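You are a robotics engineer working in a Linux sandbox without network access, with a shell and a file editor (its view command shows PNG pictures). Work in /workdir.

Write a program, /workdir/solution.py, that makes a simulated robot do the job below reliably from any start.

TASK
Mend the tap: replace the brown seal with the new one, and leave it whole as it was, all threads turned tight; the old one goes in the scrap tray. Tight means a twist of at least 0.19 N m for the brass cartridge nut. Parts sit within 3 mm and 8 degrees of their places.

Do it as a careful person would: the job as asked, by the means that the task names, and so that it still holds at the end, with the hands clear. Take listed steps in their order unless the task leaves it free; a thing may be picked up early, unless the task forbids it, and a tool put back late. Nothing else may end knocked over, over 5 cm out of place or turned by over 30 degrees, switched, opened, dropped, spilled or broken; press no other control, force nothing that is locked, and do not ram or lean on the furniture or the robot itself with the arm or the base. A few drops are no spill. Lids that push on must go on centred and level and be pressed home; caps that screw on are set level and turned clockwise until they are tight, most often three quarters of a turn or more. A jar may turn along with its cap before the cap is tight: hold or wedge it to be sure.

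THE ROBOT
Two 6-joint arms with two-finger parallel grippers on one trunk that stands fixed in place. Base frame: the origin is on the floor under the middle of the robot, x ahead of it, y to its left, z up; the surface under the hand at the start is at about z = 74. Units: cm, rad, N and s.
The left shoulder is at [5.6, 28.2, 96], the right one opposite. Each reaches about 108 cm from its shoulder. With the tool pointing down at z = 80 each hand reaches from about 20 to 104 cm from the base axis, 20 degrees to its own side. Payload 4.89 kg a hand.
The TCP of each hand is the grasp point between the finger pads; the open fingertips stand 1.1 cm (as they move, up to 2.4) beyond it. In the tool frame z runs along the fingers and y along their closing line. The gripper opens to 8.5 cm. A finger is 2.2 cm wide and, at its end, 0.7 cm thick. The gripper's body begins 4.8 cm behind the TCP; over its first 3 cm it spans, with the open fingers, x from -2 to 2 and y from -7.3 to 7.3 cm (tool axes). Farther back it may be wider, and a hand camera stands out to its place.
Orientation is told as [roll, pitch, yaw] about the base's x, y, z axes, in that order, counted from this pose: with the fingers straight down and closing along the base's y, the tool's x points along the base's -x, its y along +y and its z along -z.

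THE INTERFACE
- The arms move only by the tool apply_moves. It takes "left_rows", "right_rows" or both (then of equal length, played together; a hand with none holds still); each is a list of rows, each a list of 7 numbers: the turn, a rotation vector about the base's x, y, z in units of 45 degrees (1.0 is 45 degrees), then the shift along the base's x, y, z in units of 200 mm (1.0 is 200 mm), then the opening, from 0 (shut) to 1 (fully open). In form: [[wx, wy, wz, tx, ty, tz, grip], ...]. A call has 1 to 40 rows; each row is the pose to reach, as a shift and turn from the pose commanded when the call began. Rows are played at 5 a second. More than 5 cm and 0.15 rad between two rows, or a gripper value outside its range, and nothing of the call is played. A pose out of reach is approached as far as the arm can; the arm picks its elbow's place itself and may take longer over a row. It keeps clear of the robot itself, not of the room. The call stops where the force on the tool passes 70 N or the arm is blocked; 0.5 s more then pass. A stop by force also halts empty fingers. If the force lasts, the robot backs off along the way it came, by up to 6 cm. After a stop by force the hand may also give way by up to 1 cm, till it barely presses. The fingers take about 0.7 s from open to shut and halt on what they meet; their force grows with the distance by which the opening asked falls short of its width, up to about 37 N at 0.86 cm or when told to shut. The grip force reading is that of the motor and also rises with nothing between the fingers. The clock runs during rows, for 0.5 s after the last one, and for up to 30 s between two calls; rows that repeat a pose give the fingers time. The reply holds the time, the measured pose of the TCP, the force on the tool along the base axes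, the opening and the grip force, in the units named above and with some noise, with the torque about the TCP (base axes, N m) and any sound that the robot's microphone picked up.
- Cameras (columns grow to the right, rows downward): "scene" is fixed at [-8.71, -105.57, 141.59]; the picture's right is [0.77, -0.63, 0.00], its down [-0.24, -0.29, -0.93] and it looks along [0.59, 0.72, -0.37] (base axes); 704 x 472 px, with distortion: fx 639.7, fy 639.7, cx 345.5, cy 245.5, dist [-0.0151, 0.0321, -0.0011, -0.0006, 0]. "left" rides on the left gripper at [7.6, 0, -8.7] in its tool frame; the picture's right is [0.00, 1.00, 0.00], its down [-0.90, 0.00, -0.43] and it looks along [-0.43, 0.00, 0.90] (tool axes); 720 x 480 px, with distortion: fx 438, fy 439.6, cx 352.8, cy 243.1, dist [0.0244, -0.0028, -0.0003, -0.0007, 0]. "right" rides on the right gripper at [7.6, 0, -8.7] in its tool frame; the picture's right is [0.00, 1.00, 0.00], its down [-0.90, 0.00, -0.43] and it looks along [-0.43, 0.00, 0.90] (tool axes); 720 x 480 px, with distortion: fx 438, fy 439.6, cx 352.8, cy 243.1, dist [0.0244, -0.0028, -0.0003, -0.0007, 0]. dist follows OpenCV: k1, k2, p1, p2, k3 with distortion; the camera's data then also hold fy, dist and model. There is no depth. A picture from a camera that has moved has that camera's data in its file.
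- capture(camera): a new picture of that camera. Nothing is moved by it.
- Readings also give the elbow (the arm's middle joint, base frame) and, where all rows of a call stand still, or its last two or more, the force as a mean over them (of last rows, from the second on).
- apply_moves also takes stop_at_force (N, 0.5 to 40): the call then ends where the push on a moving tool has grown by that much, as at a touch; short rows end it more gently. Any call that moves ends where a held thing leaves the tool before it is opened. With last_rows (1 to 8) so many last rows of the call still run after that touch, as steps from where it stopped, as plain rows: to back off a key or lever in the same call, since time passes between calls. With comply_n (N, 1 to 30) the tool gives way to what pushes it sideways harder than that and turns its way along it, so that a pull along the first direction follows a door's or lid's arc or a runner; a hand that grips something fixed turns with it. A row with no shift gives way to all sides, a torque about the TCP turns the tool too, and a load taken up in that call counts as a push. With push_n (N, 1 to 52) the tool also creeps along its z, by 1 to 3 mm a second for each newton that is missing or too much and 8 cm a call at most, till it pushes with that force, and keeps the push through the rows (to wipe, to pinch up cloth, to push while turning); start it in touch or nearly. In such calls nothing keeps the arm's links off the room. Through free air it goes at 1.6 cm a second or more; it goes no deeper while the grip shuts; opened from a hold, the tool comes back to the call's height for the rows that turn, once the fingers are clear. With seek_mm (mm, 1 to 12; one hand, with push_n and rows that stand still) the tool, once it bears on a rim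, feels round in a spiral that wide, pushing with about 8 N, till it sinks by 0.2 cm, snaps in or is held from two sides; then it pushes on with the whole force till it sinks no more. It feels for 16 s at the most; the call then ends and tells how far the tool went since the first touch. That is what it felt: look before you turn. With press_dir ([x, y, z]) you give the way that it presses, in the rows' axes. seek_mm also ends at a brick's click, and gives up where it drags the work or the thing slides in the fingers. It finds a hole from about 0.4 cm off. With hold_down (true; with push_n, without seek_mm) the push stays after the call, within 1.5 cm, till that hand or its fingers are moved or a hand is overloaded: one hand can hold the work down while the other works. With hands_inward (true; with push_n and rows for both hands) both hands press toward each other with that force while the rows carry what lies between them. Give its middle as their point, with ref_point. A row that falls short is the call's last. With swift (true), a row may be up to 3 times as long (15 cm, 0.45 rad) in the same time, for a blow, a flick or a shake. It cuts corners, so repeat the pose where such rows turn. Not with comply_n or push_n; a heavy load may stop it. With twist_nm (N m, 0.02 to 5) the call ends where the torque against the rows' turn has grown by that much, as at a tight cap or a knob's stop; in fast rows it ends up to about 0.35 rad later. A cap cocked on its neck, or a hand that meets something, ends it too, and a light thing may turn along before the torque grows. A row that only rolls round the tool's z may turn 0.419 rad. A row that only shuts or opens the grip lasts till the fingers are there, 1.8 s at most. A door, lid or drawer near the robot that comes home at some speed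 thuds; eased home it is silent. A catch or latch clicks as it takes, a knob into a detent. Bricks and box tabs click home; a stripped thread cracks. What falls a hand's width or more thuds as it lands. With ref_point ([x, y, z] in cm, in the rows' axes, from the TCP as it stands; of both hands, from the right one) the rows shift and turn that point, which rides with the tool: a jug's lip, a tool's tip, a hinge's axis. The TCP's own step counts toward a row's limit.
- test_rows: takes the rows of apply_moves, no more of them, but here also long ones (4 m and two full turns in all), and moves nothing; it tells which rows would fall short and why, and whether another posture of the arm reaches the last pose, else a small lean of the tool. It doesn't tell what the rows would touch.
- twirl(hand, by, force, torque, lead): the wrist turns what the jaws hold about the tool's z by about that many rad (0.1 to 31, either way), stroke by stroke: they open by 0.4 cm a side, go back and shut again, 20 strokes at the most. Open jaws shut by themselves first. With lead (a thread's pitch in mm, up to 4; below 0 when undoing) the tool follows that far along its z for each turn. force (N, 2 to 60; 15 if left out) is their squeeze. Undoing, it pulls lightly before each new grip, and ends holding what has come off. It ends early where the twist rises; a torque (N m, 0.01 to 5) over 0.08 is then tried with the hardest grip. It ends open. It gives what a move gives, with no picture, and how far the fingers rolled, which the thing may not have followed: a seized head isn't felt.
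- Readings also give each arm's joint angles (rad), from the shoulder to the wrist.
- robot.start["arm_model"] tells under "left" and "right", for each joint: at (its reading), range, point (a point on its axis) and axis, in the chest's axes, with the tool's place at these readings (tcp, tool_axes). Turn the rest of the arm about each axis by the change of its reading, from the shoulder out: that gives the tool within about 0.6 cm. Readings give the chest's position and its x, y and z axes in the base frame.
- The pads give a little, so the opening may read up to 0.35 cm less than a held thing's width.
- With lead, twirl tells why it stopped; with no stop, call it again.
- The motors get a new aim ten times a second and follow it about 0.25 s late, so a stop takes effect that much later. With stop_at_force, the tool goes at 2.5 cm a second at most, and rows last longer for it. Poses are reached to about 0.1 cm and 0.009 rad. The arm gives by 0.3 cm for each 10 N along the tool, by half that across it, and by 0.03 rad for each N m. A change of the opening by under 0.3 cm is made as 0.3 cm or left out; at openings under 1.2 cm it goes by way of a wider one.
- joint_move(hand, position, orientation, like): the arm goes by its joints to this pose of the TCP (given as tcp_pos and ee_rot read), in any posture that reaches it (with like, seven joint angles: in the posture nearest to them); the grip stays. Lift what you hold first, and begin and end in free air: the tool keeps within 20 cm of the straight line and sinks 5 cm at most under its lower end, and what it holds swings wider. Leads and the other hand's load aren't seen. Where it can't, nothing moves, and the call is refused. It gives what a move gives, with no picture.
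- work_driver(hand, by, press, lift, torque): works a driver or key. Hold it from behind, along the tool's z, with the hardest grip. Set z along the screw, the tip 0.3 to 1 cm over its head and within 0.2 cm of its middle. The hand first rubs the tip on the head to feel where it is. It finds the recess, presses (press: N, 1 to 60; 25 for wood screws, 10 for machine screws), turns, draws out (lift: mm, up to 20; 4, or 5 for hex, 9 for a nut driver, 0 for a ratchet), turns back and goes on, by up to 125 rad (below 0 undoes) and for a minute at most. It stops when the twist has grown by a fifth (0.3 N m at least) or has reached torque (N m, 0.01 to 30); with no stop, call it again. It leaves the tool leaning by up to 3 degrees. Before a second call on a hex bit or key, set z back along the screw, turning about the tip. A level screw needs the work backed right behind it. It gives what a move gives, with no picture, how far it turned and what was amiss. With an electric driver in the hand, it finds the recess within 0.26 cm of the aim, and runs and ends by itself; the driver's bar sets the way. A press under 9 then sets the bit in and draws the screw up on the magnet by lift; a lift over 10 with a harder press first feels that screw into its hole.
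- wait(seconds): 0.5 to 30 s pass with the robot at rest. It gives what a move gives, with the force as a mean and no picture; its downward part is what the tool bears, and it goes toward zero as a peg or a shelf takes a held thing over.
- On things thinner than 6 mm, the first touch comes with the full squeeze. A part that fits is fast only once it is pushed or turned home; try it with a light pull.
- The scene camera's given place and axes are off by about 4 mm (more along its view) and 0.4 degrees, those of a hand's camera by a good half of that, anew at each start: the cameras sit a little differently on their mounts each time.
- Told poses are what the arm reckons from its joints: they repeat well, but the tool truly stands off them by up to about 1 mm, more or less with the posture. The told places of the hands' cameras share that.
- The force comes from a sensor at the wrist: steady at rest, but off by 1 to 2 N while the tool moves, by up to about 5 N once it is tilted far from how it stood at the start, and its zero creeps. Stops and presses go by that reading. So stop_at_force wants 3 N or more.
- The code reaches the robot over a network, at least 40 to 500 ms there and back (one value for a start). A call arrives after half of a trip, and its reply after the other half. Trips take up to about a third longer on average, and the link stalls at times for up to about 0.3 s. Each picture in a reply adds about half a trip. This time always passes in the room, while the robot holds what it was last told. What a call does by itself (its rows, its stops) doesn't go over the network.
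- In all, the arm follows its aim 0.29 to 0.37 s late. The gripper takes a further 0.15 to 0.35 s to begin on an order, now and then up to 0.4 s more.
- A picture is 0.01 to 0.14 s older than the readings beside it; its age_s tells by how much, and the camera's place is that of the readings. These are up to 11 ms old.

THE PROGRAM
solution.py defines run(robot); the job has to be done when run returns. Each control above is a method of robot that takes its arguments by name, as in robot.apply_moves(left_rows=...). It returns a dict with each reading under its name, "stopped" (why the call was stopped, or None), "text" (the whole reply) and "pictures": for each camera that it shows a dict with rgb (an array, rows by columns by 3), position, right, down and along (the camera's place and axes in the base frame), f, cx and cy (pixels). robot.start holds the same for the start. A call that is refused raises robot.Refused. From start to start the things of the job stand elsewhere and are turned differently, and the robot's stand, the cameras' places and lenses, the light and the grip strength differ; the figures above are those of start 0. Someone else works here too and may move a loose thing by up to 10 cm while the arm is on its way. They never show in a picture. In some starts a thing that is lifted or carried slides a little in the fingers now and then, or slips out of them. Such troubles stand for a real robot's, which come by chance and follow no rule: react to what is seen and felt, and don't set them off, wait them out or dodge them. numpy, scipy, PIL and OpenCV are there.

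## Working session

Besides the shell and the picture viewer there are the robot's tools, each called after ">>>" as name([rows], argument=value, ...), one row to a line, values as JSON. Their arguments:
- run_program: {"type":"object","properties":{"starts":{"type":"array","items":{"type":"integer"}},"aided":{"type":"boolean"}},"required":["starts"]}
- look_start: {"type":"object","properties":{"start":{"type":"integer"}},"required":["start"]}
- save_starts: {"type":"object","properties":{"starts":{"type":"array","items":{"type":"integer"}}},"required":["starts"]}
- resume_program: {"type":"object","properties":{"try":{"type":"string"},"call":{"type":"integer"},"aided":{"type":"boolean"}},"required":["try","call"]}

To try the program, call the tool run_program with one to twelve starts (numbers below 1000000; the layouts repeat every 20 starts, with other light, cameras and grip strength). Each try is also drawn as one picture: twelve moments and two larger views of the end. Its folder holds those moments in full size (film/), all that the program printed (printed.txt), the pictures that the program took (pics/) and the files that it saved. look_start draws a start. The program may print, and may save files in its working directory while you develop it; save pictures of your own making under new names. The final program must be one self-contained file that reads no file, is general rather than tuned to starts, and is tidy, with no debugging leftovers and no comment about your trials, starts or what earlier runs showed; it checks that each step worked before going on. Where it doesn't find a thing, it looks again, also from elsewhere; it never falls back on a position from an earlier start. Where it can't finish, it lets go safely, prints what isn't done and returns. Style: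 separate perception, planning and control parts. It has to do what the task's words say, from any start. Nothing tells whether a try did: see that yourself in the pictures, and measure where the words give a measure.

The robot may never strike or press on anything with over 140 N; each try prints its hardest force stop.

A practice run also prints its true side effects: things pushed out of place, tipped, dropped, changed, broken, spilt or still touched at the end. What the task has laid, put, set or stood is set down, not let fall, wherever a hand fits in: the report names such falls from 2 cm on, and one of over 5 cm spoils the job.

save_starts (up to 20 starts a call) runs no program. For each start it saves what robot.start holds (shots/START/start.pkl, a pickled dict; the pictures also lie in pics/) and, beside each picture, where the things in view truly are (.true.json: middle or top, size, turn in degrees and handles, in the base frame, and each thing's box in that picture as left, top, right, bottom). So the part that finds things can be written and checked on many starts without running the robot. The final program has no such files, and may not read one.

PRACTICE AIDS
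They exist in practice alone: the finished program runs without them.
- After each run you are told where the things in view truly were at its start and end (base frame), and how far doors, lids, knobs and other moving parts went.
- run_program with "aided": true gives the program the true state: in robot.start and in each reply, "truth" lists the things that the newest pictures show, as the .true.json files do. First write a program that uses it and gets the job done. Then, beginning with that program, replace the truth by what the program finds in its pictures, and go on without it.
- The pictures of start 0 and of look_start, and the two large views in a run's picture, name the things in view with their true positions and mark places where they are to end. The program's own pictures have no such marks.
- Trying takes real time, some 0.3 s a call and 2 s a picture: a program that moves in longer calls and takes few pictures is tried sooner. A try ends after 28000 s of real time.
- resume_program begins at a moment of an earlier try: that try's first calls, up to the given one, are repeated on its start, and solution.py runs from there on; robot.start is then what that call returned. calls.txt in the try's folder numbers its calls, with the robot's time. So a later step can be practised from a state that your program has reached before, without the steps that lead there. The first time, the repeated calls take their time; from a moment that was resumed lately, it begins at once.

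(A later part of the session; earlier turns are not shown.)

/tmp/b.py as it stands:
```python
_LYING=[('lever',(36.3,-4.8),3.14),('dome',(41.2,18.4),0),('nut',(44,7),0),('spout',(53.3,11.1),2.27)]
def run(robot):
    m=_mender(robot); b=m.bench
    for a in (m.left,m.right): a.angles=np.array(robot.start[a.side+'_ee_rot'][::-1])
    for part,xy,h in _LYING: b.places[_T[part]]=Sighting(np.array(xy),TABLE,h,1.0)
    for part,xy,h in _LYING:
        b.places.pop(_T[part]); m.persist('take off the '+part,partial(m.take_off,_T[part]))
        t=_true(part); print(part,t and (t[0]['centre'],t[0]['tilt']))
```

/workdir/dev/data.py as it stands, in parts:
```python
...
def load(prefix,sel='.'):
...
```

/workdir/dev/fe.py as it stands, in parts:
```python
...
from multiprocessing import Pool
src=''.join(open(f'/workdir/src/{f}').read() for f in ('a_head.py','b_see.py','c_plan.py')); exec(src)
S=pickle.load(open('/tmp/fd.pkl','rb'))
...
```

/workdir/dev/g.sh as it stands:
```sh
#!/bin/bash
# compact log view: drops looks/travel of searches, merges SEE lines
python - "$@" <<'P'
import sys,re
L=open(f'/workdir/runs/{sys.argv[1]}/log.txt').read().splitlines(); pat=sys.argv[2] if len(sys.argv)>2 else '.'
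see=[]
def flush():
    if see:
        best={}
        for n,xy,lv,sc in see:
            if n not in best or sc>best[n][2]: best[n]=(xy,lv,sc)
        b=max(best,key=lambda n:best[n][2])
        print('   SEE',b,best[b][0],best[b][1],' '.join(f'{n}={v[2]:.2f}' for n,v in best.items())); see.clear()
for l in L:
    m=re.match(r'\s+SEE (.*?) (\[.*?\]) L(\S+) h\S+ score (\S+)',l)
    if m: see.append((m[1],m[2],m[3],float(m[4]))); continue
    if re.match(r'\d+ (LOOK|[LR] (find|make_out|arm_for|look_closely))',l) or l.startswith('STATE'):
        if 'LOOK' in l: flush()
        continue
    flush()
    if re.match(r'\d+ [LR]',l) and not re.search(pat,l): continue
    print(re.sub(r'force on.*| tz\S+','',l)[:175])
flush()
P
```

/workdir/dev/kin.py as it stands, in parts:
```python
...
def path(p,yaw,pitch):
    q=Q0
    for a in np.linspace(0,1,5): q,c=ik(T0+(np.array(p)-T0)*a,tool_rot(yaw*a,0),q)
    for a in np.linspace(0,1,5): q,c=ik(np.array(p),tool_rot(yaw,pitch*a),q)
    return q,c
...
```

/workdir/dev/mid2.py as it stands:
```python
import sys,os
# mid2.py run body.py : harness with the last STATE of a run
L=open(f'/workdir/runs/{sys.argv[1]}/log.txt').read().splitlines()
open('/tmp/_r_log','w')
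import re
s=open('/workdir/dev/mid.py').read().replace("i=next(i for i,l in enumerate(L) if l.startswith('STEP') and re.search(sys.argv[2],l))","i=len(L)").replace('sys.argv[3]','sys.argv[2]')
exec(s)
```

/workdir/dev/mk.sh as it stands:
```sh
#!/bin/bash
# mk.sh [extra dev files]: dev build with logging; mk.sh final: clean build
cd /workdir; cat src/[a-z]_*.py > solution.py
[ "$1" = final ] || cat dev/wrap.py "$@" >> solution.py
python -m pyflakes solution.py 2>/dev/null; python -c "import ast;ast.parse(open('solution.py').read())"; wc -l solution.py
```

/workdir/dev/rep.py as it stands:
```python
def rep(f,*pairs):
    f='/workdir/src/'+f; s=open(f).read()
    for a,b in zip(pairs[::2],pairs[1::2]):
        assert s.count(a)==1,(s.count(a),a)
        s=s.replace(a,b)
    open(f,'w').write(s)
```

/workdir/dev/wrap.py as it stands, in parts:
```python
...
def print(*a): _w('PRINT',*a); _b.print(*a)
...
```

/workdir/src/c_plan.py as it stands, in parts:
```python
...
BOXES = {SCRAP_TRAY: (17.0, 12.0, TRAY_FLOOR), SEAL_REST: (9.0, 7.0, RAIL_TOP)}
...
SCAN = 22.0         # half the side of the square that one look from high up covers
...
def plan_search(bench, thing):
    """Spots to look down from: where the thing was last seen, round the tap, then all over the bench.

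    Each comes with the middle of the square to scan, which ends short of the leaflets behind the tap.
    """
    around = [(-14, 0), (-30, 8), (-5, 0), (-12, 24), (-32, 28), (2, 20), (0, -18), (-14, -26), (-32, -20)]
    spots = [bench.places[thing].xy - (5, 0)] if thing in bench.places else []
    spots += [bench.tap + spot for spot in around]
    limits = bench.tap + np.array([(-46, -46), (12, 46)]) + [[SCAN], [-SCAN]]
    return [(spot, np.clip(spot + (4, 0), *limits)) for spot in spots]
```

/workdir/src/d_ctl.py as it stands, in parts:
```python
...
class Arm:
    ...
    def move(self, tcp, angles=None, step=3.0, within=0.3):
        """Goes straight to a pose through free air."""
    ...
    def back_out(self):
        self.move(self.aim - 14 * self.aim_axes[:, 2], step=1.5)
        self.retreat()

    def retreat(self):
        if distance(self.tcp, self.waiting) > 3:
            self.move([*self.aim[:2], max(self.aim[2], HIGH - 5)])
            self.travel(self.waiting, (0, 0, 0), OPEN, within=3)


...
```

```bash
cd /workdir; cat dev/wrap.py; cat dev/mid.py; dev/g.sh 052_start13 'take|hand_over|back_out|free' | head -120
```

```text
# ---- dev logging wrapper
import pickle as _pk, builtins as _b, inspect as _in
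_f=open('log.txt','w'); _LOG=[]; _ST={'truth':[], 'watch':None, 'ctx':''}
def _w(*a): _f.write(' '.join(map(str,a))+'\n'); _f.flush()
def print(*a): _w('PRINT',*a); _b.print(*a)
_N={'lever':('tap lever',3.3),'dome':('chrome dome',0),'nut':('cartridge nut',0),'bearing ring':('bearing',0),'spout':('spout',4.65),'old seal':('brown seal',0),'new seal':('new seal',0),'scrap tray':('scrap tray',0),'seal rest':('seal rest',0)}
def _true(name):
    T=[t for t in _ST['truth'] if _N[name][0] in t['name'] and 'centre' in t]
    if not T: return None
    t=T[0]; az=np.radians(t["yaw"]-(0 if name in("scrap tray","seal rest") else 90)); return t,np.array(t['centre'])-_N[name][1]*np.r_[toward(az),0],az
def _stack(): return '>'.join(f.function for f in _in.stack(0)[::-1] if f.function in Mender.__dict__ and f.function not in('persist','use'))
class _Proxy:
    def __init__(s,r): s.r=r; s.start=r.start; s.Refused=r.Refused; s.n=0
    def __getattr__(s,name):
        def call(**k):
            r=getattr(s.r,name)(**k); s.n+=1; _ST['truth']=r.get('truth',[])
            side='left' if 'left_rows' in k or k.get('camera')=='left' or k.get('hand')=='left' else 'right'
            if name=='capture':
                p=dict(r['pictures'][k['camera']]); p.pop('rgb'); a=_ST[side]
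                _LOG.append(dict(tag=f"{_ST['watch']} {_stack().split('>')[-1]}",cam=side,pic=p,truth=_ST['truth'],pos=a.tcp,rot=a.axes,width=a.width)); _pk.dump(_LOG,open('log.pkl','wb'))
                _w(s.n,'LOOK',_stack()); return r
            if side+'_tcp_pos' not in r: _w(s.n,name,r.get('text','')[:300]); return r
            t=_true(_ST['watch']) if _ST['watch'] else None; tt=''
            if t: tt=f"{t[1].round(2).tolist()} T{t[0]['tilt']} Y{np.degrees(wrap(t[2])):.0f} in{(tool_axes(*r[side+'_ee_rot'][::-1]).T@(t[1]-r[side+'_tcp_pos'])).round(2).tolist()}"
            heard=' '.join(l for l in r.get('text','').split('\n') if 'heard' in l)
            _w(s.n,side[0].upper(),_stack().split('>')[-1],r['time_s'],f"p{r[side+'_tcp_pos']} e{np.round(r[side+'_ee_rot'],2).tolist()} f{r[side+'_force']} tz{r[side+'_torque'][2]} a{k.get(side+'_rows',[[0]])[-1][-1]*8.5:.1f} w{r[side+'_grip_width']} g{r[side+'_grip_force']}",tt,(r.get('stopped') or '').replace('stopped in row','SR').replace(f'({side} hand): the','')[:50],heard)
            if 'short' in r.get('text','') or 'reach' in r.get('text',''): _w('   TEXT',[l for l in r['text'].splitlines() if 'short' in l or 'reach' in l],r[side+'_joint angles'])
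            return r
        return call
_detect=detect
def detect(view,pattern,level,centre,reach):
    s=_detect(view,pattern,level,centre,reach); e=''
    nm=[t.name for t in (*STACK,OLD_SEAL,NEW_SEAL,SCRAP_TRAY,SEAL_REST) if t.pattern is pattern]
    t=_true(nm[0]) if nm else None
    if t:
        e=f"err{(s.xy-t[1][:2]).round(2).tolist()} {np.degrees(wrap(2*(s.heading-t[2]))/2):.1f} T{t[0]['tilt']} z{t[0]['centre'][2]}"
    _w('  SEE',('J-' if isinstance(view,Survey) else '')+(nm[0] if nm else ([f'{f.name}@{np.degrees(f.roll):.0f}' for F in FALLEN.values() for f in F if f.pattern is pattern]+['PLATE'])[0]),f'{s.xy.round(2).tolist()} L{level:.1f} h{np.degrees(s.heading):.1f} score {s.score:.2f}',e); return s
_persist=Mender.persist
def _p(self,name,step):
    _ST.update(left=self.left,right=self.right,watch=([k for k in ('old seal','new seal','lever','dome','nut','bearing ring','spout') if k in name]+['lever'])[0])
    _w('STEP',name); r=_persist(self,name,step); b=self.bench
    _w('STATE',repr(dict(n=self.right.robot.n,tap=b.tap.round(3).tolist(),bias=self.right.bias.round(3).tolist(),headings={k.name:round(float(v),4) for k,v in b.headings.items()},handled=[k.name for k in b.handled],places={k.name:(v.xy.round(2).tolist(),float(v.level),round(float(v.heading),3)) for k,v in b.places.items()},angles=[a.angles.round(3).tolist() for a in (self.left,self.right)])))
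    return r
Mender.persist=_p
_run=run
def run(robot): _run(_Proxy(robot))
import sys,re
# mid.py run 'STEP regex' body.py : dev build that resumes before the given step
L=open(f'/workdir/runs/{sys.argv[1]}/log.txt').read().splitlines()
i=next(i for i,l in enumerate(L) if l.startswith('STEP') and re.search(sys.argv[2],l))
st=[l for l in L[:i] if l.startswith('STATE')][-1][6:]
open('/workdir/dev/_mid.py','w').write('''
_S='''+st+'''
_T={t.name:t for t in (*STACK,OLD_SEAL,NEW_SEAL,SCRAP_TRAY,SEAL_REST)}
def _mender(robot):
    m=Mender(_Proxy(robot)); b=m.bench=Bench(np.array(_S['tap'])); m.right.bias=np.array(_S['bias'])
    b.headings={_T[k]:v for k,v in _S['headings'].items()}; b.handled={_T[k] for k in _S['handled']}
    b.places={_T[k]:Sighting(np.array(v[0]),v[1],v[2],1.0) for k,v in _S['places'].items()}
    for a,g in zip((m.left,m.right),_S['angles']): a.angles=np.array(g); a.opening=min(a.width,OPEN)
    _ST.update(left=m.left,right=m.right); return m
def _steps(m,a,b=None):
    S=list(m.steps()); f=lambda x:next(i for i,s in enumerate(S) if x in s[0])
    for n,s in S[f(a):f(b or a)+1]: m.persist(n,s)
'''+open(sys.argv[3]).read())
print('resume at call',eval(st)['n'])
import os; os.system('/workdir/dev/mk.sh dev/_mid.py')
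STEP take off the lever
   SEE lever@90 [80.4, -7.79] 74.5 lever=0.00 lever@180=0.30 lever@90=0.34
   SEE lever@90 [35.96, -4.84] 74.5 lever=0.01 lever@180=0.43 lever@90=0.82
   SEE J-lever@90 [36.21, -4.9] 74.0 J-lever=0.00 J-lever@180=0.33 J-lever@90=0.84
17 R hand_over 1148.0 p[32.19, -3.9, 94.98] e[-0.0, 0.0, -0.02] f[-0.2, 1.0, -1.1] a0.0 w0.68 g31.6 [32.78, -8.1, 93.8] T90 Y88 in[-0.68, -4.18, 1.19]  
18 R hand_over 1150.8 p[47.27, 2.9, 113.13] e[0.0, 0.01, -0.78] f[0.5, 0.0, -0.9] a0.0 w0.68 g32.1 [44.87, -0.63, 112.0] T90 Y45 in[-0.8, -4.2, 1.12]  
19 R hand_over 1153.4 p[47.32, 2.95, 113.12] e[0.79, 0.0, -0.78] f[-1.2, -1.2, -0.5] a0.0 w0.68 g31.5 [49.89, -0.2, 111.7] T45 Y125 in[-4.05, -1.29, 0.69]  
20 L hand_over 1158.1 p[56.6, 6.68, 121.4] e[-0.79, 0.0, -0.79] f[-0.7, 2.0, -0.8] a6.4 w6.44 g0.1 [49.89, -0.2, 111.7] T45 Y125 in[-0.17, 0.07, 13.65]  
21 L hand_over 1161.1 p[50.6, 0.65, 112.91] e[-0.79, 0.0, -0.79] f[0.5, 0.9, -0.5] a6.4 w6.44 g0.1 [49.89, -0.2, 111.7] T45 Y125 in[-0.11, 0.08, 1.64]  
22 L hand_over 1163.2 p[50.62, 0.66, 112.9] e[-0.78, 0.0, -0.78] f[1.0, 1.0, -0.6] a0.0 w4.36 g32.0 [49.85, -0.24, 111.7] T45 Y124 in[-0.09, 0.01, 1.68]  
23 R hand_over 1165.1 p[47.3, 2.94, 113.13] e[0.79, 0.0, -0.78] f[-1.7, -1.6, 0.5] a2.7 w2.72 g0.1 [49.85, -0.24, 111.7] T45 Y124 in[-4.05, -1.32, 0.68]  
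24 R hand_over 1168.3 p[40.25, -4.1, 123.02] e[0.79, 0.0, -0.78] f[-1.6, -1.7, 0.1] a2.7 w2.72 g0.0 [49.85, -0.24, 111.7] T45 Y124 in[-4.11, -1.32, 14.71]  
25 R hand_over 1169.5 p[40.26, -4.09, 123.01] e[0.79, 0.0, -0.78] f[-1.6, -1.7, -0.1] a2.7 w2.72 g0.1 [49.85, -0.24, 111.7] T45 Y124 in[-4.11, -1.32, 14.7]  
26 R hand_over 1174.3 p[40.02, -55.04, 112.03] e[0.0, 0.0, 0.0] f[0.5, 0.7, -0.5] a8.5 w8.52 g0.0 [49.85, -0.24, 111.7] T45 Y124 in[-9.83, 54.8, 0.34]  
   SEE J-lever [44.25, -4.01] 74.0 J-lever=0.83 J-lever@180=0.44 J-lever@90=0.36
PRINT lever ([40.8, -3.5, 75.3], 0)
STEP take off the dome
   SEE dome@90 [79.45, -7.45] 74.5 dome=0.26 dome@180=0.45 dome@90=0.64
   SEE J-dome@90 [84.14, -9.24] 74.0 J-dome=0.08 J-dome@180=0.09 J-dome@90=0.38
   SEE dome [82.55, -16.26] 74.0 dome=0.38
   SEE dome@90 [40.79, 17.98] 74.5 dome=0.18 dome@180=0.08 dome@90=0.91
   SEE J-dome@90 [41.05, 18.45] 74.0 J-dome=0.16 J-dome@180=0.08 J-dome@90=0.82
PRINT Trying again to take off the dome: the fingers did not find it.
   SEE dome@90 [79.32, -7.74] 74.5 dome=0.26 dome@180=0.46 dome@90=0.61
   SEE J-dome@90 [84.47, -8.51] 74.0 J-dome=0.08 J-dome@180=0.07 J-dome@90=0.31
   SEE dome [82.41, -16.38] 74.0 dome=0.30
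   SEE dome@180 [38.28, 18.52] 74.5 dome=0.53 dome@180=0.82 dome@90=0.60
   SEE J-dome@180 [38.44, 18.6] 74.0 J-dome=0.36 J-dome@180=0.71 J-dome@90=0.50
91 R hand_over 1348.9 p[38.43, 18.61, 95.02] e[-0.0, 0.0, 0.03] f[0.8, 0.7, -0.8] a0.0 w5.6 g30.8 [38.3, 18.6, 93.8] T180 Y-89 in[0.13, -0.0, 1.22]  
92 R hand_over 1351.9 p[49.15, -0.79, 112.06] e[0.0, 0.0, 0.78] f[-0.5, 0.6, -1.0] a0.0 w5.6 g31.2 [49.0, -0.9, 110.8] T180 Y-46 in[0.18, 0.03, 1.26]  
93 R hand_over 1355.6 p[49.12, -0.89, 112.07] e[-0.19, -1.57, 0.97] f[-4.5, -3.0, -0.1] a0.0 w5.6 g32.0 [50.0, 0.0, 111.9] T90 Y-131 in[0.17, 0.01, 1.25]  
94 L hand_over 1360.5 p[59.28, 9.31, 111.96] e[-1.57, -0.0, -0.79] f[1.0, 2.6, -0.1] a7.6 w7.6 g0.1 [50.1, 0.0, 111.8] T90 Y-122 in[-0.1, 0.16, 13.07]  
95 L hand_over 1363.2 p[50.88, 0.9, 111.99] e[-1.57, -0.0, -0.78] f[1.7, 2.1, -0.8] a7.6 w7.6 g0.0 [50.1, 0.0, 111.8] T90 Y-123 in[-0.08, 0.19, 1.19]  
96 L hand_over 1365.7 p[50.91, 0.89, 111.95] e[-1.57, -0.0, -0.78] f[2.5, 4.0, -0.9] a0.0 w5.6 g31.6 [50.0, 0.0, 112.0] T90 Y-142 in[0.02, -0.05, 1.27]  
97 R hand_over 1368.5 p[49.07, -0.95, 112.17] e[-1.09, -1.57, 1.88] f[-4.0, -2.8, 0.0] a7.6 w7.6 g0.0 [50.0, -0.1, 112.0] T90 Y-136 in[0.17, -0.06, 1.26]  
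98 R hand_over 1371.6 p[39.25, -10.74, 111.97] e[-1.15, -1.57, 1.94] f[-3.7, -1.9, 0.6] a7.6 w7.6 g0.1 [50.0, -0.1, 112.0] T90 Y-136 in[-0.04, -0.07, 15.13]  
99 R hand_over 1372.9 p[39.25, -10.73, 111.97] e[-1.06, -1.57, 1.85] f[-3.6, -2.1, 0.5] a7.6 w7.6 g0.1 [50.0, 0.0, 112.0] T90 Y-136 in[-0.04, -0.01, 15.19]  
100 R hand_over 1374.8 p[39.26, -14.79, 111.94] e[0.04, -1.42, 0.68] f[-3.4, -2.4, 0.6] a8.5 w8.48 g0.1 [50.0, -0.1, 112.0] T90 Y-137 in[-2.68, 4.04, 17.54]  
   TEXT ["right hand out of reach, approached as far as the arm can: row 2 (row 2: the arm would meet the robot's body; short by 0.6 cm and 0.017 rad)"] [-0.134, -0.316, 0.0, 
101 R hand_over 1375.8 p[39.26, -14.79, 111.95] e[0.04, -1.42, 0.68] f[-3.5, -2.4, 0.2] a8.5 w8.48 g0.1 [50.0, -0.1, 112.0] T90 Y-136 in[-2.67, 4.02, 17.54]  
   TEXT ["right hand out of reach, approached as far as the arm can: row 1 (row 1: the arm would meet the robot's body; short by 2.2 cm and 0.087 rad)"] [-0.133, -0.316, 0.0, 
102 R hand_over 1376.9 p[39.26, -14.79, 111.95] e[0.04, -1.42, 0.68] f[-3.4, -2.5, 0.7] a8.5 w8.48 g0.1 [50.0, -0.1, 112.0] T90 Y-136 in[-2.67, 4.04, 17.54]  
   TEXT ["right hand out of reach, approached as far as the arm can: row 1 (row 1: the arm would meet the robot's body; short by 2.4 cm and 0.087 rad)"] [-0.133, -0.316, 0.0, 
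PRINT Trying again to take off the dome: the right arm can't get there.
103 L free_hands 1390.7 p[50.86, 0.87, 80.76] e[-1.57, 0.0, -0.78] f[0.7, 1.5, 0.3] a0.0 w5.6 g31.2 [50.0, -0.1, 80.8] T90 Y-153 in[-0.08, -0.04, 1.29] SR 35  
104 L free_hands 1392.5 p[50.82, 0.78, 80.89] e[-1.57, 0.0, -0.78] f[0.0, -0.7, 4.0] a7.6 w7.48 g0.0 [50.5, 0.1, 79.9] T91 Y-129 in[-0.25, 0.99, 0.71]  
   SEE dome@90 [79.29, -7.72] 74.5 dome=0.21 dome@180=0.45 dome@90=0.62
   SEE J-dome@90 [84.45, -8.48] 74.0 J-dome=0.08 J-dome@180=0.07 J-dome@90=0.31
   SEE dome [82.37, -16.58] 74.0 dome=0.32
   SEE dome@180 [29.05, 10.77] 74.5 dome=0.91 dome@180=0.92 dome@90=0.42
   SEE J-dome@180 [29.17, 10.78] 74.0 J-dome=0.36 J-dome@180=0.57 J-dome@90=0.48
132 R hand_over 1467.7 p[29.17, 10.74, 95.01] e[-0.0, 0.0, 0.09] f[0.4, 0.7, -1.0] a0.0 w5.6 g31.7 [29.1, 10.7, 93.8] T179 Y-77 in[0.07, -0.03, 1.21]  
133 R hand_over 1470.8 p[49.13, -0.83, 112.01] e[0.0, -0.0, 0.79] f[-0.2, 1.2, -0.9] a0.0 w5.6 g32.0 [49.0, -0.9, 110.8] T179 Y-37 in[0.14, 0.04, 1.21]  
134 R hand_over 1474.5 p[49.13, -0.82, 112.06] e[0.93, -1.57, -0.15] f[-3.9, -2.9, 0.1] a0.0 w5.6 g31.3 [50.0, 0.0, 112.0] T90 Y44 in[0.06, -0.04, 1.2]  
135 L hand_over 1479.4 p[59.37, 9.3, 111.97] e[-1.57, 0.0, -0.78] f[0.9, 1.8, -0.4] a7.6 w7.6 g0.1 [50.0, 0.0, 111.9] T90 Y43 in[0.07, 0.11, 13.2]  
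136 L hand_over 1482.3 p[50.88, 0.9, 112.05] e[-1.57, 0.0, -0.78] f[1.7, 2.3, -0.9] a7.6 w7.6 g0.1 [50.0, 0.0, 111.9] T90 Y43 in[-0.01, 0.15, 1.26]  
137 L hand_over 1484.4 p[50.9, 0.93, 111.95] e[-1.57, 0.0, -0.78] f[1.9, 2.8, 0.0] a0.0 w5.6 g31.4 [50.0, 0.0, 112.0] T90 Y44 in[-0.02, -0.05, 1.29]  
138 R hand_over 1486.5 p[49.15, -0.87, 112.04] e[0.78, -1.57, -0.0] f[-4.0, -3.6, -0.2] a7.6 w7.68 g0.1 [50.0, 0.0, 112.0] T90 Y44 in[0.04, 0.02, 1.22]  
139 R hand_over 1489.6 p[39.27, -10.7, 111.97] e[0.73, -1.57, 0.06] f[-4.2, -2.2, 0.3] a7.6 w7.68 g0.2 [50.0, 0.0, 112.0] T90 Y44 in[-0.05, -0.03, 15.15]  
140 R hand_over 1490.9 p[39.27, -10.69, 111.97] e[0.73, -1.57, 0.05] f[-4.1, -2.1, 0.6] a7.6 w7.68 g0.1 [50.0, 0.0, 112.0] T90 Y44 in[-0.05, 0.01, 15.15]  
141 R hand_over 1492.9 p[39.28, -14.63, 111.99] e[0.02, -1.43, 0.69] f[-3.8, -2.7, 0.0] a8.5 w8.52 g0.2 [49.9, 0.0, 112.0] T90 Y44 in[-2.45, 4.05, 17.45]  
   TEXT ["right hand out of reach, approached as far as the arm can: row 2 (row 2: the arm would meet the robot's body; short by 0.7 cm and 0.035 rad)"] [-0.122, -0.293, 0.0, 
142 R hand_over 1493.9 p[39.29, -14.63, 111.99] e[0.02, -1.43, 0.69] f[-3.8, -2.7, 0.3] a8.5 w8.52 g0.0 [49.9, 0.0, 112.0] T90 Y44 in[-2.43, 4.08, 17.44]  
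   TEXT ["right hand out of reach, approached as far as the arm can: row 1 (row 1: the arm would meet the robot's body; short by 2.2 cm and 0.087 rad)"] [-0.122, -0.293, 0.0, 
143 R hand_over 1495.0 p[39.29, -14.63, 111.99] e[0.02, -1.43, 0.69] f[-3.7, -2.6, 0.2] a8.5 w8.52 g0.1 [49.9, 0.0, 112.0] T90 Y44 in[-2.43, 4.08, 17.44]  
   TEXT ["right hand out of reach, approached as far as the arm can: row 1 (row 1: the arm would meet the robot's body; short by 2.4 cm and 0.087 rad)"] [-0.122, -0.293, 0.0, 
PRINT Trying again to take off the dome: the right arm can't get there.
144 L free_hands 1508.8 p[50.88, 0.88, 80.84] e[-1.57, 0.0, -0.78] f[1.1, 1.7, 0.0] a0.0 w5.6 g31.6 [50.0, -0.1, 80.8] T90 Y45 in[-0.07, 0.04, 1.32] SR 35  
145 L free_hands 1511.5 p[50.79, 0.78, 80.93] e[-1.57, 0.0, -0.78] f[-0.4, 0.2, 4.8] a7.6 w7.56 g0.0 [50.4, 0.2, 79.9] T91 Y36 in[-0.13, 1.03, 0.68]  
   SEE dome@90 [79.37, -7.48] 74.5 dome=0.28 dome@180=0.44 dome@90=0.65
   SEE J-dome@90 [83.91, -9.33] 74.6 J-dome=0.08 J-dome@180=0.08 J-dome@90=0.35
   SEE dome [82.43, -16.47] 74.0 dome=0.33
   SEE dome@180 [32.09, -3.34] 74.5 dome=0.73 dome@180=0.92 dome@90=0.53
   SEE J-dome@180 [32.29, -3.34] 74.0 J-dome=0.34 J-dome@180=0.74 J-dome@90=0.50
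173 R hand_over 1585.2 p[32.22, -3.38, 94.98] e[0.0, 0.0, -0.12] f[0.2, 0.2, -1.2] a0.0 w5.6 g31.8 [32.1, -3.4, 93.8] T180 Y12 in[0.12, -0.03, 1.18]  
174 R hand_over 1588.1 p[49.16, -0.88, 111.95] e[0.0, 0.0, 0.78] f[0.3, 1.1, -1.5] a0.0 w5.6 g31.3 [49.1, -1.0, 110.8] T180 Y63 in[0.12, -0.04, 1.15]  
175 R hand_over 1591.8 p[49.15, -0.82, 112.03] e[-0.31, -1.57, 1.1] f[-4.9, -3.7, -0.5] a0.0 w5.6 g31.4 [50.0, 0.0, 111.9] T90 Y45 in[0.13, -0.02, 1.18]  
176 L hand_over 1597.0 p[59.3, 9.35, 111.97] e[-1.57, 0.0, -0.79] f[1.8, 1.9, -0.3] a7.6 w7.64 g0.1 [50.0, 0.0, 111.9] T90 Y45 in[-0.08, 0.07, 13.19]  
177 L hand_over 1599.7 p[50.87, 0.91, 112.01] e[-1.57, 0.0, -0.79] f[1.9, 2.2, 0.1] a7.6 w7.64 g0.0 [50.0, 0.0, 111.9] T90 Y45 in[-0.04, 0.11, 1.26]  
178 L hand_over 1602.4 p[50.86, 0.86, 111.9] e[-1.57, 0.0, -0.79] f[1.9, 4.3, -0.1] a0.0 w5.6 g31.7 [50.0, -0.1, 111.9] T90 Y45 in[-0.08, 0.0, 1.29]  
179 R hand_over 1604.5 p[49.15, -0.87, 112.03] e[-0.8, -1.57, 1.58] f[-4.9, -2.8, -0.2] a7.6 w7.6 g0.0 [50.0, -0.1, 111.9] T91 Y45 in[0.13, -0.05, 1.15]  
180 R hand_over 1607.6 p[39.25, -10.75, 111.98] e[-0.89, -1.57, 1.68] f[-3.5, -3.0, -0.5] a7.6 w7.6 g0.0 [50.0, -0.1, 111.9] T91 Y45 in[0.06, -0.02, 15.13]  
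181 R hand_over 1608.9 p[39.26, -10.74, 111.98] e[-0.8, -1.57, 1.58] f[-3.6, -3.4, -0.3] a7.6 w7.6 g0.1 [50.0, -0.1, 112.0] T91 Y45 in[-0.04, -0.02, 15.12]  
182 R hand_over 1610.9 p[39.31, -14.67, 111.95] e[0.03, -1.43, 0.69] f[-3.5, -2.9, 0.6] a8.5 w8.48 g0.0 [50.0, -0.1, 111.9] T91 Y45 in[-2.41, 4.03, 17.45]  
   TEXT ["right hand out of reach, approached as far as the arm can: row 2 (row 2: the arm would meet the robot's body; short by 0.7 cm and 0.035 rad)"] [-0.12, -0.293, 0.0, 2
183 R hand_over 1612.0 p[39.32, -14.67, 111.94] e[0.03, -1.43, 0.69] f[-3.6, -2.8, 0.7] a8.5 w8.48 g0.1 [50.0, -0.1, 111.9] T91 Y45 in[-2.43, 4.06, 17.43]  
   TEXT ["right hand out of reach, approached as far as the arm can: row 1 (row 1: the arm would meet the robot's body; short by 2.2 cm and 0.087 rad)"] [-0.12, -0.291, 0.0, 2
184 R hand_over 1613.1 p[39.32, -14.67, 111.95] e[0.03, -1.43, 0.69] f[-3.9, -3.0, 0.5] a8.5 w8.48 g0.1 [50.0, -0.1, 111.9] T91 Y45 in[-2.42, 4.06, 17.44]  
   TEXT ["right hand out of reach, approached as far as the arm can: row 1 (row 1: the arm would meet the robot's body; short by 2.4 cm and 0.087 rad)"] [-0.12, -0.291, 0.0, 2
PRINT Trying again to take off the dome: the right arm can't get there.
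185 L free_hands 1626.8 p[50.82, 0.84, 80.81] e[-1.58, 0.0, -0.79] f[-0.2, 0.8, 3.6] a0.0 w5.6 g31.8 [50.0, -0.1, 80.8] T90 Y45 in[-0.09, 0.02, 1.24] SR 35  
186 L free_hands 1628.7 p[50.78, 0.79, 80.92] e[-1.57, 0.0, -0.79] f[0.5, 0.5, 4.4] a7.6 w7.48 g0.1 [50.4, 0.2, 80.0] T91 Y45 in[-0.15, 0.92, 0.68]  
   SEE dome@90 [79.29, -7.71] 74.5 dome=0.24 dome@180=0.44 dome@90=0.61
   SEE J-dome@90 [84.47, -8.52] 74.0 J-dome=0.08 J-dome@180=0.06 J-dome@90=0.31
   SEE dome [82.42, -16.51] 74.0 dome=0.34
   SEE dome@90 [53.92, 11.21] 74.5 dome=0.16 dome@180=0.12 dome@90=0.33
   SEE dome@90 [78.31, -22.62] 74.5 dome=0.28 dome@180=0.55 dome@90=0.80
   SEE J-dome@90 [82.06, -24.12] 74.0 J-dome=0.19 J-dome@180=0.11 J-dome@90=0.34
   SEE dome [81.77, -20.03] 74.0 dome=0.47
   SEE dome [70.14, 1.45] 74.5 dome=0.20 dome@180=0.10 dome@90=0.20
   SEE dome@90 [42.55, 6.46] 74.5 dome=0.22 dome@180=0.16 dome@90=0.86
   SEE J-dome@90 [43.12, 6.02] 74.6 J-dome=0.14 J-dome@180=0.08 J-dome@90=0.40
PRINT Trying again to take off the dome: the fingers did not find it.
   SEE dome@90 [79.41, -7.47] 74.5 dome=0.24 dome@180=0.44 dome@90=0.64
   SEE J-dome@90 [84.13, -9.16] 74.0 J-dome=0.08 J-dome@180=0.09 J-dome@90=0.37
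   SEE dome [82.55, -16.24] 74.0 dome=0.39
   SEE dome@90 [53.63, -1.51] 74.5 dome=0.16 dome@180=0.12 dome@90=0.30
   SEE dome@90 [78.3, -22.47] 74.5 dome=0.27 dome@180=0.56 dome@90=0.81
   SEE J-dome@90 [81.83, -24.09] 74.6 J-dome=0.19 J-dome@180=0.11 J-dome@90=0.34
   SEE dome [81.8, -20.04] 74.0 dome=0.47
   SEE dome [70.13, 1.45] 74.5 dome=0.20 dome@180=0.10 dome@90=0.19
   SEE dome@90 [42.81, 6.45] 74.5 dome=0.23 dome@180=0.16 dome@90=0.91
   SEE J-dome@90 [43.19, 5.99] 74.6 J-dome=0.12 J-dome@180=0.08 J-dome@90=0.39
272 R hand_over 1845.5 p[43.18, 5.99, 95.03] e[0.0, -0.0, -1.43] f[0.2, 0.5, -1.3] a0.0 w5.6 g31.8 [43.1, 6.4, 93.3] T90 Y-81 in[0.42, -0.02, 1.73]  
273 R hand_over 1850.2 p[49.49, -0.49, 112.71] e[-0.0, 0.0, 0.78] f[0.3, 0.6, -1.9] a0.0 w5.6 g31.8 [49.2, -0.8, 111.0] T90 Y45 in[0.42, -0.01, 1.71]  
274 R hand_over 1852.7 p[49.5, -0.5, 112.66] e[0.01, -0.78, 0.78] f[-2.0, -1.2, -0.5] a0.0 w5.6 g31.7 [50.1, 0.1, 111.2] T135 Y98 in[0.43, -0.01, 1.63]  
275 L hand_over 1857.4 p[56.61, 6.61, 121.36] e[-0.78, 0.0, -0.78] f[0.0, 1.6, -0.5] a7.6 w7.6 g0.0 [50.1, 0.2, 111.2] T135 Y98 in[0.03, 0.65, 13.65]  
276 L hand_over 1860.3 p[50.6, 0.57, 112.83] e[-0.78, 0.0, -0.78] f[0.7, 1.0, -0.7] a7.6 w7.6 g0.0 [50.1, 0.2, 111.2] T135 Y98 in[0.09, 0.71, 1.59]  
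277 L hand_over 1862.7 p[50.88, 0.84, 112.7] e[-0.78, 0.0, -0.79] f[7.6, 7.9, -1.3] a0.0 w5.56 g31.8 [49.9, -0.1, 111.4] T135 Y98 in[0.02, -0.05, 1.88]  
278 R hand_over 1864.8 p[49.5, -0.55, 112.7] e[0.0, -0.78, 0.78] f[-1.8, -1.7, -0.1] a7.6 w7.6 g0.0 [49.7, -0.3, 111.5] T134 Y97 in[0.62, 0.03, 1.07]  
```

```bash
cd /workdir; grep -n "" runs/052_start13/log.txt | awk -F: '$1>0' | grep -E "J-dome@90|pick_anyhow|reach_for" | cut -c1-210 | sed -n 5,24p; sed -n '/^27[89] R/,$p' runs/052_start13/log.txt | grep -E "PRINT|J-dome|STEP" | cut -c1-150 | head -30
```

```text
37:16 R pick_anyhow 1145.5 p[32.23, -3.91, 76.87] e[0.0, 0.0, -0.02] f[0.1, 0.7, 0.3] tz0.02 a0.0 w0.68 g32.1 [32.88, -8.1, 75.7] T90 Y88 in[-0.73, -4.18, 1.17]  
93:  SEE J-dome@90 [84.14, -9.24] L74.0 h85.2 score 0.38 
94:  SEE J-dome@90 [83.92, -9.31] L74.6 h82.2 score 0.35 
95:  SEE J-dome@90 [82.51, -8.39] L75.2 h-55.0 score 0.22 
118:  SEE J-dome@90 [41.05, 18.45] L74.0 h-2.2 score 0.82 
119:  SEE J-dome@90 [41.11, 18.26] L74.6 h109.9 score 0.73 
120:  SEE J-dome@90 [41.14, 18.23] L75.2 h4.1 score 0.65 
121:60 R reach_for 1268.5 p[41.03, 18.49, 94.97] e[-0.0, 0.01, 1.54] f[0.1, 0.0, -1.1] tz0.02 a7.6 w7.6 g0.0 [41.2, 18.4, 76.8] T90 Y0 in[-0.04, -0.14, 18.17]  
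122:61 R reach_for 1271.0 p[41.03, 18.46, 82.31] e[-0.0, 0.01, 1.54] f[1.0, 0.7, -0.1] tz0.03 a7.6 w7.6 g0.0 [41.2, 18.4, 76.8] T90 Y0 in[0.02, -0.16, 5.51]  
123:62 R reach_for 1274.2 p[41.05, 18.44, 77.89] e[-0.0, 0.01, 1.53] f[0.1, -0.3, 2.5] tz0.0 a7.6 w7.64 g0.5 [41.2, 18.4, 76.8] T90 Y0 in[0.03, -0.15, 1.09]  
124:63 R pick_anyhow 1276.6 p[41.02, 18.44, 77.84] e[0.0, 0.0, 1.53] f[0.8, 0.3, -0.5] tz0.01 a0.0 w1.52 g31.8 [38.9, 18.5, 77.1] T152 Y-86 in[0.02, 2.12, 0.74]  
125:64 R pick_anyhow 1279.1 p[41.02, 18.44, 77.84] e[0.0, 0.0, 1.53] f[1.0, 0.2, -0.4] tz0.01 a7.6 w7.64 g0.0 [38.3, 18.6, 75.8] T180 Y-89 in[-0.07, 2.72, 2.05]  
145:  SEE J-dome@90 [84.47, -8.51] L74.0 h-9.3 score 0.31 
146:  SEE J-dome@90 [84.09, -9.11] L74.6 h70.7 score 0.28 
147:  SEE J-dome@90 [82.7, -8.42] L75.2 h140.1 score 0.22 
170:  SEE J-dome@90 [38.93, 18.18] L74.0 h-28.2 score 0.48 
171:  SEE J-dome@90 [38.6, 18.17] L74.6 h96.3 score 0.50 
172:  SEE J-dome@90 [38.4, 18.48] L75.2 h-83.7 score 0.50 
173:86 R reach_for 1336.4 p[39.22, 18.51, 94.99] e[-0.0, 0.0, 0.58] f[1.3, 0.5, -0.8] tz0.02 a7.6 w7.64 g0.1 [38.3, 18.6, 75.8] T180 Y-89 in[0.66, 0.62, 19.19]  
174:87 R reach_for 1338.5 p[38.47, 18.56, 95.02] e[-0.0, 0.0, 0.03] f[0.5, 0.9, -0.5] tz0.03 a7.6 w7.64 g0.1 [38.3, 18.6, 75.8] T180 Y-89 in[0.11, 0.08, 19.22]  
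  SEE J-dome [38.07, 18.17] L74.0 h-177.4 score 0.33 err[0.07, 0.17] 31.6 T180 z75.8
  SEE J-dome [37.87, 18.11] L74.6 h74.5 score 0.21 err[-0.13, 0.11] -76.5 T180 z75.8
  SEE J-dome [38.12, 18.1] L75.2 h83.7 score 0.15 err[0.12, 0.1] -67.3 T180 z75.8
  SEE J-dome@180 [38.18, 18.06] L74.0 h64.4 score 0.72 
  SEE J-dome@180 [38.12, 18.02] L74.6 h-88.3 score 0.64 
  SEE J-dome@180 [38.09, 17.98] L75.2 h-6.5 score 0.49 
  SEE J-dome@90 [38.63, 17.64] L74.0 h151.2 score 0.48 
  SEE J-dome@90 [38.34, 17.58] L74.6 h-78.6 score 0.50 
  SEE J-dome@90 [38.16, 18.06] L75.2 h152.1 score 0.51 
PRINT Trying again to take off the dome: it still lies the wrong way up.
```

```bash
cd /workdir; python dev/m.py 052_start13 3 0.6 'dome make_out' | cat; python - <<'P'
from PIL import Image
im=Image.open('/workdir/pics/a.png'); print(im.size)
w,h=432,288
rows=[1]+[]
import pickle
L=pickle.load(open('/workdir/runs/052_start13/log.pkl','rb'))
print([ (i,l['pos'][:2].round().tolist()) for i,l in enumerate([l for l in L if 'dome make_out' in l['tag']])][::3])
P
```

```text
45 (1296, 4320)
(1296, 4320)
[(0, [79.0, -3.0]), (3, [38.0, 21.0]), (6, [79.0, -3.0]), (9, [35.0, 22.0]), (12, [79.0, -3.0]), (15, [26.0, 14.0]), (18, [79.0, -3.0]), (21, [29.0, 0.0]), (24, [79.0, -3.0]), (27, [79.0, -18.0]), (30, [40.0, 10.0]), (33, [79.0, -3.0]), (36, [79.0, -18.0]), (39, [40.0, 10.0]), (42, [35.0, 21.0])]
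```

```bash
cd /workdir; python - <<'P'
from PIL import Image
im=Image.open('/workdir/pics/a.png')
w,h=432,288
W=Image.new('RGB',(1296,288*3))
for k,r in enumerate([1,10,3]): W.paste(im.crop((0,r*h,1296,(r+1)*h)),(0,k*h))
W.save('pics/b.png')
P
```

```text
(no output)
```

View /workdir/pics/b.png

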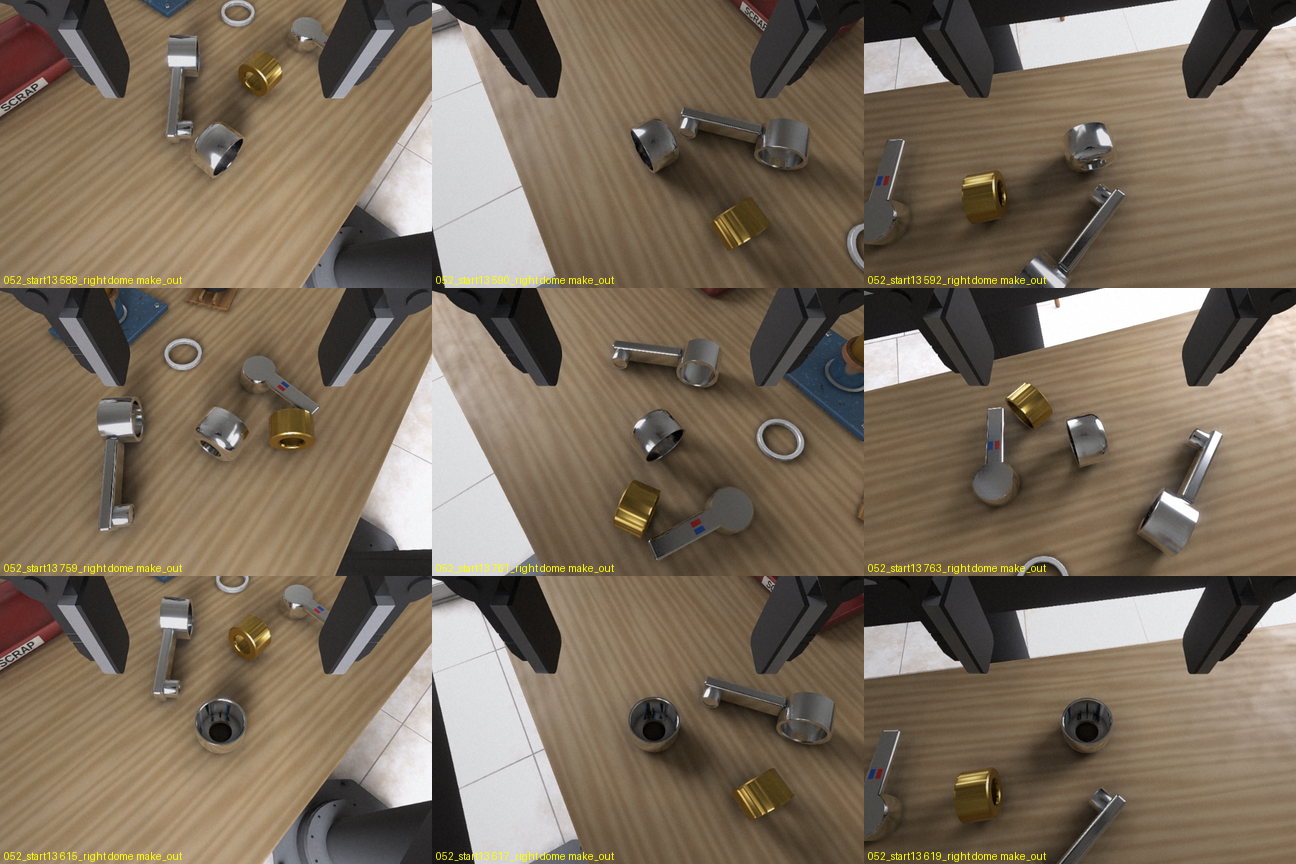

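```bash
cd /workdir; cp -r src dev/src_v4; cat dev/rep.py; cat > /tmp/e.py <<'P'
import sys; sys.path.insert(0,'dev')
from rep import rep
rep('d_ctl.py','''        self.move(self.aim - 14 * self.aim_axes[:, 2], step=1.5)
        self.retreat()
''','''        back = -8 * self.aim_axes[:, 2]
        self.move(self.aim + back, step=1.5)
        self.move(self.aim + back, (0, 0, 0))
        self.retreat()
''')
rep('c_plan.py','''    limits = bench.tap + np.array([(-46, -46), (12, 46)]) + [[SCAN], [-SCAN]]''','''    limits = bench.tap + np.array([(-46, -46), (14 if thing in BOXES else 8, 46)]) + [[SCAN], [-SCAN]]''')
P
python /tmp/e.py; sed -i "s/_LYING=\[('lever',(36.3,-4.8),3.14),/_LYING=[('lever',(36.3,-4.8),3.14),/" /tmp/b.py; python dev/mid2.py 049_start13 /tmp/b.py
```

```text
def rep(f,*pairs):
    f='/workdir/src/'+f; s=open(f).read()
    for a,b in zip(pairs[::2],pairs[1::2]):
        assert s.count(a)==1,(s.count(a),a)
        s=s.replace(a,b)
    open(f,'w').write(s)
1296 solution.py
resume at call 122
```

>>> resume_program(try="049_start13", call=472, aided=true)

```text
start 13: the program ran to its end; ended at 1631 s after 190 calls; force stops 0; side effects: none; picture: runs/053_start13/film.png
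truly, at the start (base frame, cm): new seal middle [59.0, -16.0, 75.7], turned -74.0 degrees; chrome spout middle [65.0, 2.6, 81.0], turned -140.0 degrees; white bearing ring middle [68.0, -1.0, 83.2], turned -90.0 degrees; chrome dome middle [68.0, -1.0, 85.4], turned -90.0 degrees; tap lever middle [64.7, -1.0, 88.7], turned -90.0 degrees; brown seal middle [68.0, -1.0, 79.0], turned -90.0 degrees; scrap tray top [71.0, 29.0, 74.4], turned -90.0 degrees; scrap tray middle [71.0, 29.0, 75.2], turned -90.0 degrees; seal rest middle [59.0, -16.0, 74.7], turned -74.0 degrees
truly, at the end (base frame, cm): new seal middle [59.0, -16.0, 75.7], turned -74.0 degrees; chrome spout middle [53.4, 13.0, 75.7], turned -147.0 degrees; white bearing ring middle [54.9, -2.0, 74.3], turned -90.0 degrees; chrome dome middle [38.1, 18.0, 75.8], turned -91.0 degrees; blue cartridge middle [68.0, -1.0, 86.0], turned -90.0 degrees; brass cartridge nut middle [44.0, 7.0, 75.5], turned 166.0 degrees; tap lever middle [40.8, -3.6, 75.3], turned -98.0 degrees; brown seal middle [68.0, -1.0, 78.9], turned -90.0 degrees; scrap tray top [71.0, 29.0, 74.4], turned -90.0 degrees; seal rest middle [59.0, -16.0, 74.7], turned -74.0 degrees; scrap tray middle [71.0, 29.0, 75.2], turned -90.0 degrees; flow meter middle [61.2, 55.9, 79.3], turned -90.0 degrees; flow meter middle [61.2, 62.5, 79.3], turned -90.0 degrees; flow meter middle [61.2, 69.1, 79.3], turned -90.0 degrees; brass air vent middle [67.6, 55.9, 79.1], turned -90.0 degrees; brass air vent middle [67.6, 62.5, 79.1], turned -90.0 degrees
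lever ([40.8, -3.6, 75.3], 0)
Trying again to take off the dome: the fingers did not find it.
dome ([38.1, 18.0, 75.8], 0)
nut ([44.0, 7.0, 75.5], 0)
spout ([53.4, 13.0, 75.7], 1)
```

```bash
cd /workdir; dev/g.sh 053_start13 'xxx' | cut -c1-150; grep -E "hand_over" runs/053_start13/log.txt | awk '{print}' | grep -E "a0.0 w[0-9.]+ g3" | grep " L " | cut -c1-170; ls runs/049_start625 runs/050_start221; grep -E "^(STEP|STATE|PRINT)" runs/050_start221/log.txt | tail -3 | cut -c1-600; tail -3 runs/050_start221/calls.txt
```

```text
STEP take off the lever
   SEE lever@180 [63.2, 4.04] 74.5 lever=0.00 lever@180=0.30 lever@90=0.22
   SEE lever@90 [35.99, -4.85] 74.5 lever=0.00 lever@180=0.43 lever@90=0.81
   SEE J-lever@90 [36.24, -4.91] 74.0 J-lever=0.00 J-lever@180=0.34 J-lever@90=0.84
   SEE J-lever [44.21, -4.05] 74.0 J-lever=0.82 J-lever@180=0.45 J-lever@90=0.36
PRINT lever ([40.8, -3.6, 75.3], 0)
STEP take off the dome
   SEE dome@180 [58.59, -15.33] 74.5 dome=0.24 dome@180=0.43 dome@90=0.28
   SEE J-dome@180 [59.85, -16.62] 75.2 J-dome=0.17 J-dome@180=0.20 J-dome@90=0.11
   SEE dome [57.74, -15.79] 75.4 dome=0.31
   SEE dome@90 [40.8, 18.0] 74.5 dome=0.18 dome@180=0.08 dome@90=0.92
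   SEE J-dome@90 [41.04, 18.43] 74.0 J-dome=0.16 J-dome@180=0.08 J-dome@90=0.82
PRINT Trying again to take off the dome: the fingers did not find it.
   SEE dome@180 [58.6, -15.3] 74.5 dome=0.24 dome@180=0.44 dome@90=0.20
   SEE J-dome@180 [59.7, -16.49] 74.6 J-dome=0.17 J-dome@180=0.20 J-dome@90=0.13
   SEE dome [57.75, -15.79] 75.4 dome=0.30
   SEE dome@180 [38.34, 18.5] 74.5 dome=0.54 dome@180=0.82 dome@90=0.61
   SEE J-dome@180 [38.5, 18.54] 74.0 J-dome=0.36 J-dome@180=0.72 J-dome@90=0.51
   SEE J-dome [38.22, 17.99] 74.0 J-dome=0.96 J-dome@180=0.08 J-dome@90=0.41
PRINT dome ([38.1, 18.0, 75.8], 0)
STEP take off the nut
   SEE nut@90 [45.12, 6.4] 74.5 nut=0.11 nut@180=0.12 nut@90=0.84
   SEE J-nut@90 [44.19, 6.91] 74.6 J-nut=0.07 J-nut@180=0.05 J-nut@90=0.90
   SEE J-nut [44.21, 6.94] 74.0 J-nut=0.68 J-nut@180=0.35 J-nut@90=0.48
PRINT nut ([44.0, 7.0, 75.5], 0)
STEP take off the spout
   SEE spout@90 [53.44, 11.11] 74.5 spout=0.12 spout@180=0.11 spout@90=0.62
   SEE J-spout@90 [53.62, 11.08] 74.0 J-spout=0.15 J-spout@180=0.14 J-spout@90=0.66
   SEE J-spout [56.02, 9.17] 74.0 J-spout=0.67 J-spout@180=0.50 J-spout@90=0.22
PRINT spout ([53.4, 13.0, 75.7], 1)
22 L hand_over 1162.8 p[50.65, 0.66, 112.89] e[-0.78, 0.0, -0.79] f[0.2, 1.5, -0.7] tz0.04 a0.0 w4.36 g31.7 [49.75, -0.24, 111.7] T45 Y124 in[0.0, -0.06, 1.74]  
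97 L hand_over 1365.1 p[50.91, 0.9, 111.98] e[-1.57, 0.0, -0.79] f[1.4, 1.6, 0.2] tz0.03 a0.0 w5.6 g31.9 [50.1, 0.0, 112.0] T90 Y52 in[-0.07, -0.02, 1.21]  
134 L hand_over 1471.8 p[50.99, 0.97, 112.98] e[-0.78, -0.0, -0.78] f[7.0, 7.6, -0.9] tz-0.06 a0.0 w4.92 g31.1 [50.1, 0.1, 111.7] T45 Y35 in[0.02, 0.01, 1.79]  
172 L hand_over 1579.9 p[50.63, 0.66, 112.88] e[-0.78, 0.0, -0.79] f[1.0, 0.7, -1.2] tz0.07 a0.0 w5.16 g32.0 [49.83, 0.04, 111.9] T45 Y126 in[0.12, -0.02, 1.4]  
runs/049_start625:
calls.txt
film
film.png
log.pkl
log.txt
pics
printed.txt
solution.py

runs/050_start221:
calls.txt
film
film.png
log.pkl
log.txt
pics
printed.txt
solution.py
PRINT upturned spout [55.9  4. ] ([52.9, 7.6, 75.7], 178, 40.0)
PRINT spout <class '<run_path>.Setback'>
PRINT dome <class '<run_path>.Setback'>
338 830.5 s apply_moves
339 831.5 s apply_moves
340 832.5 s apply_moves
```

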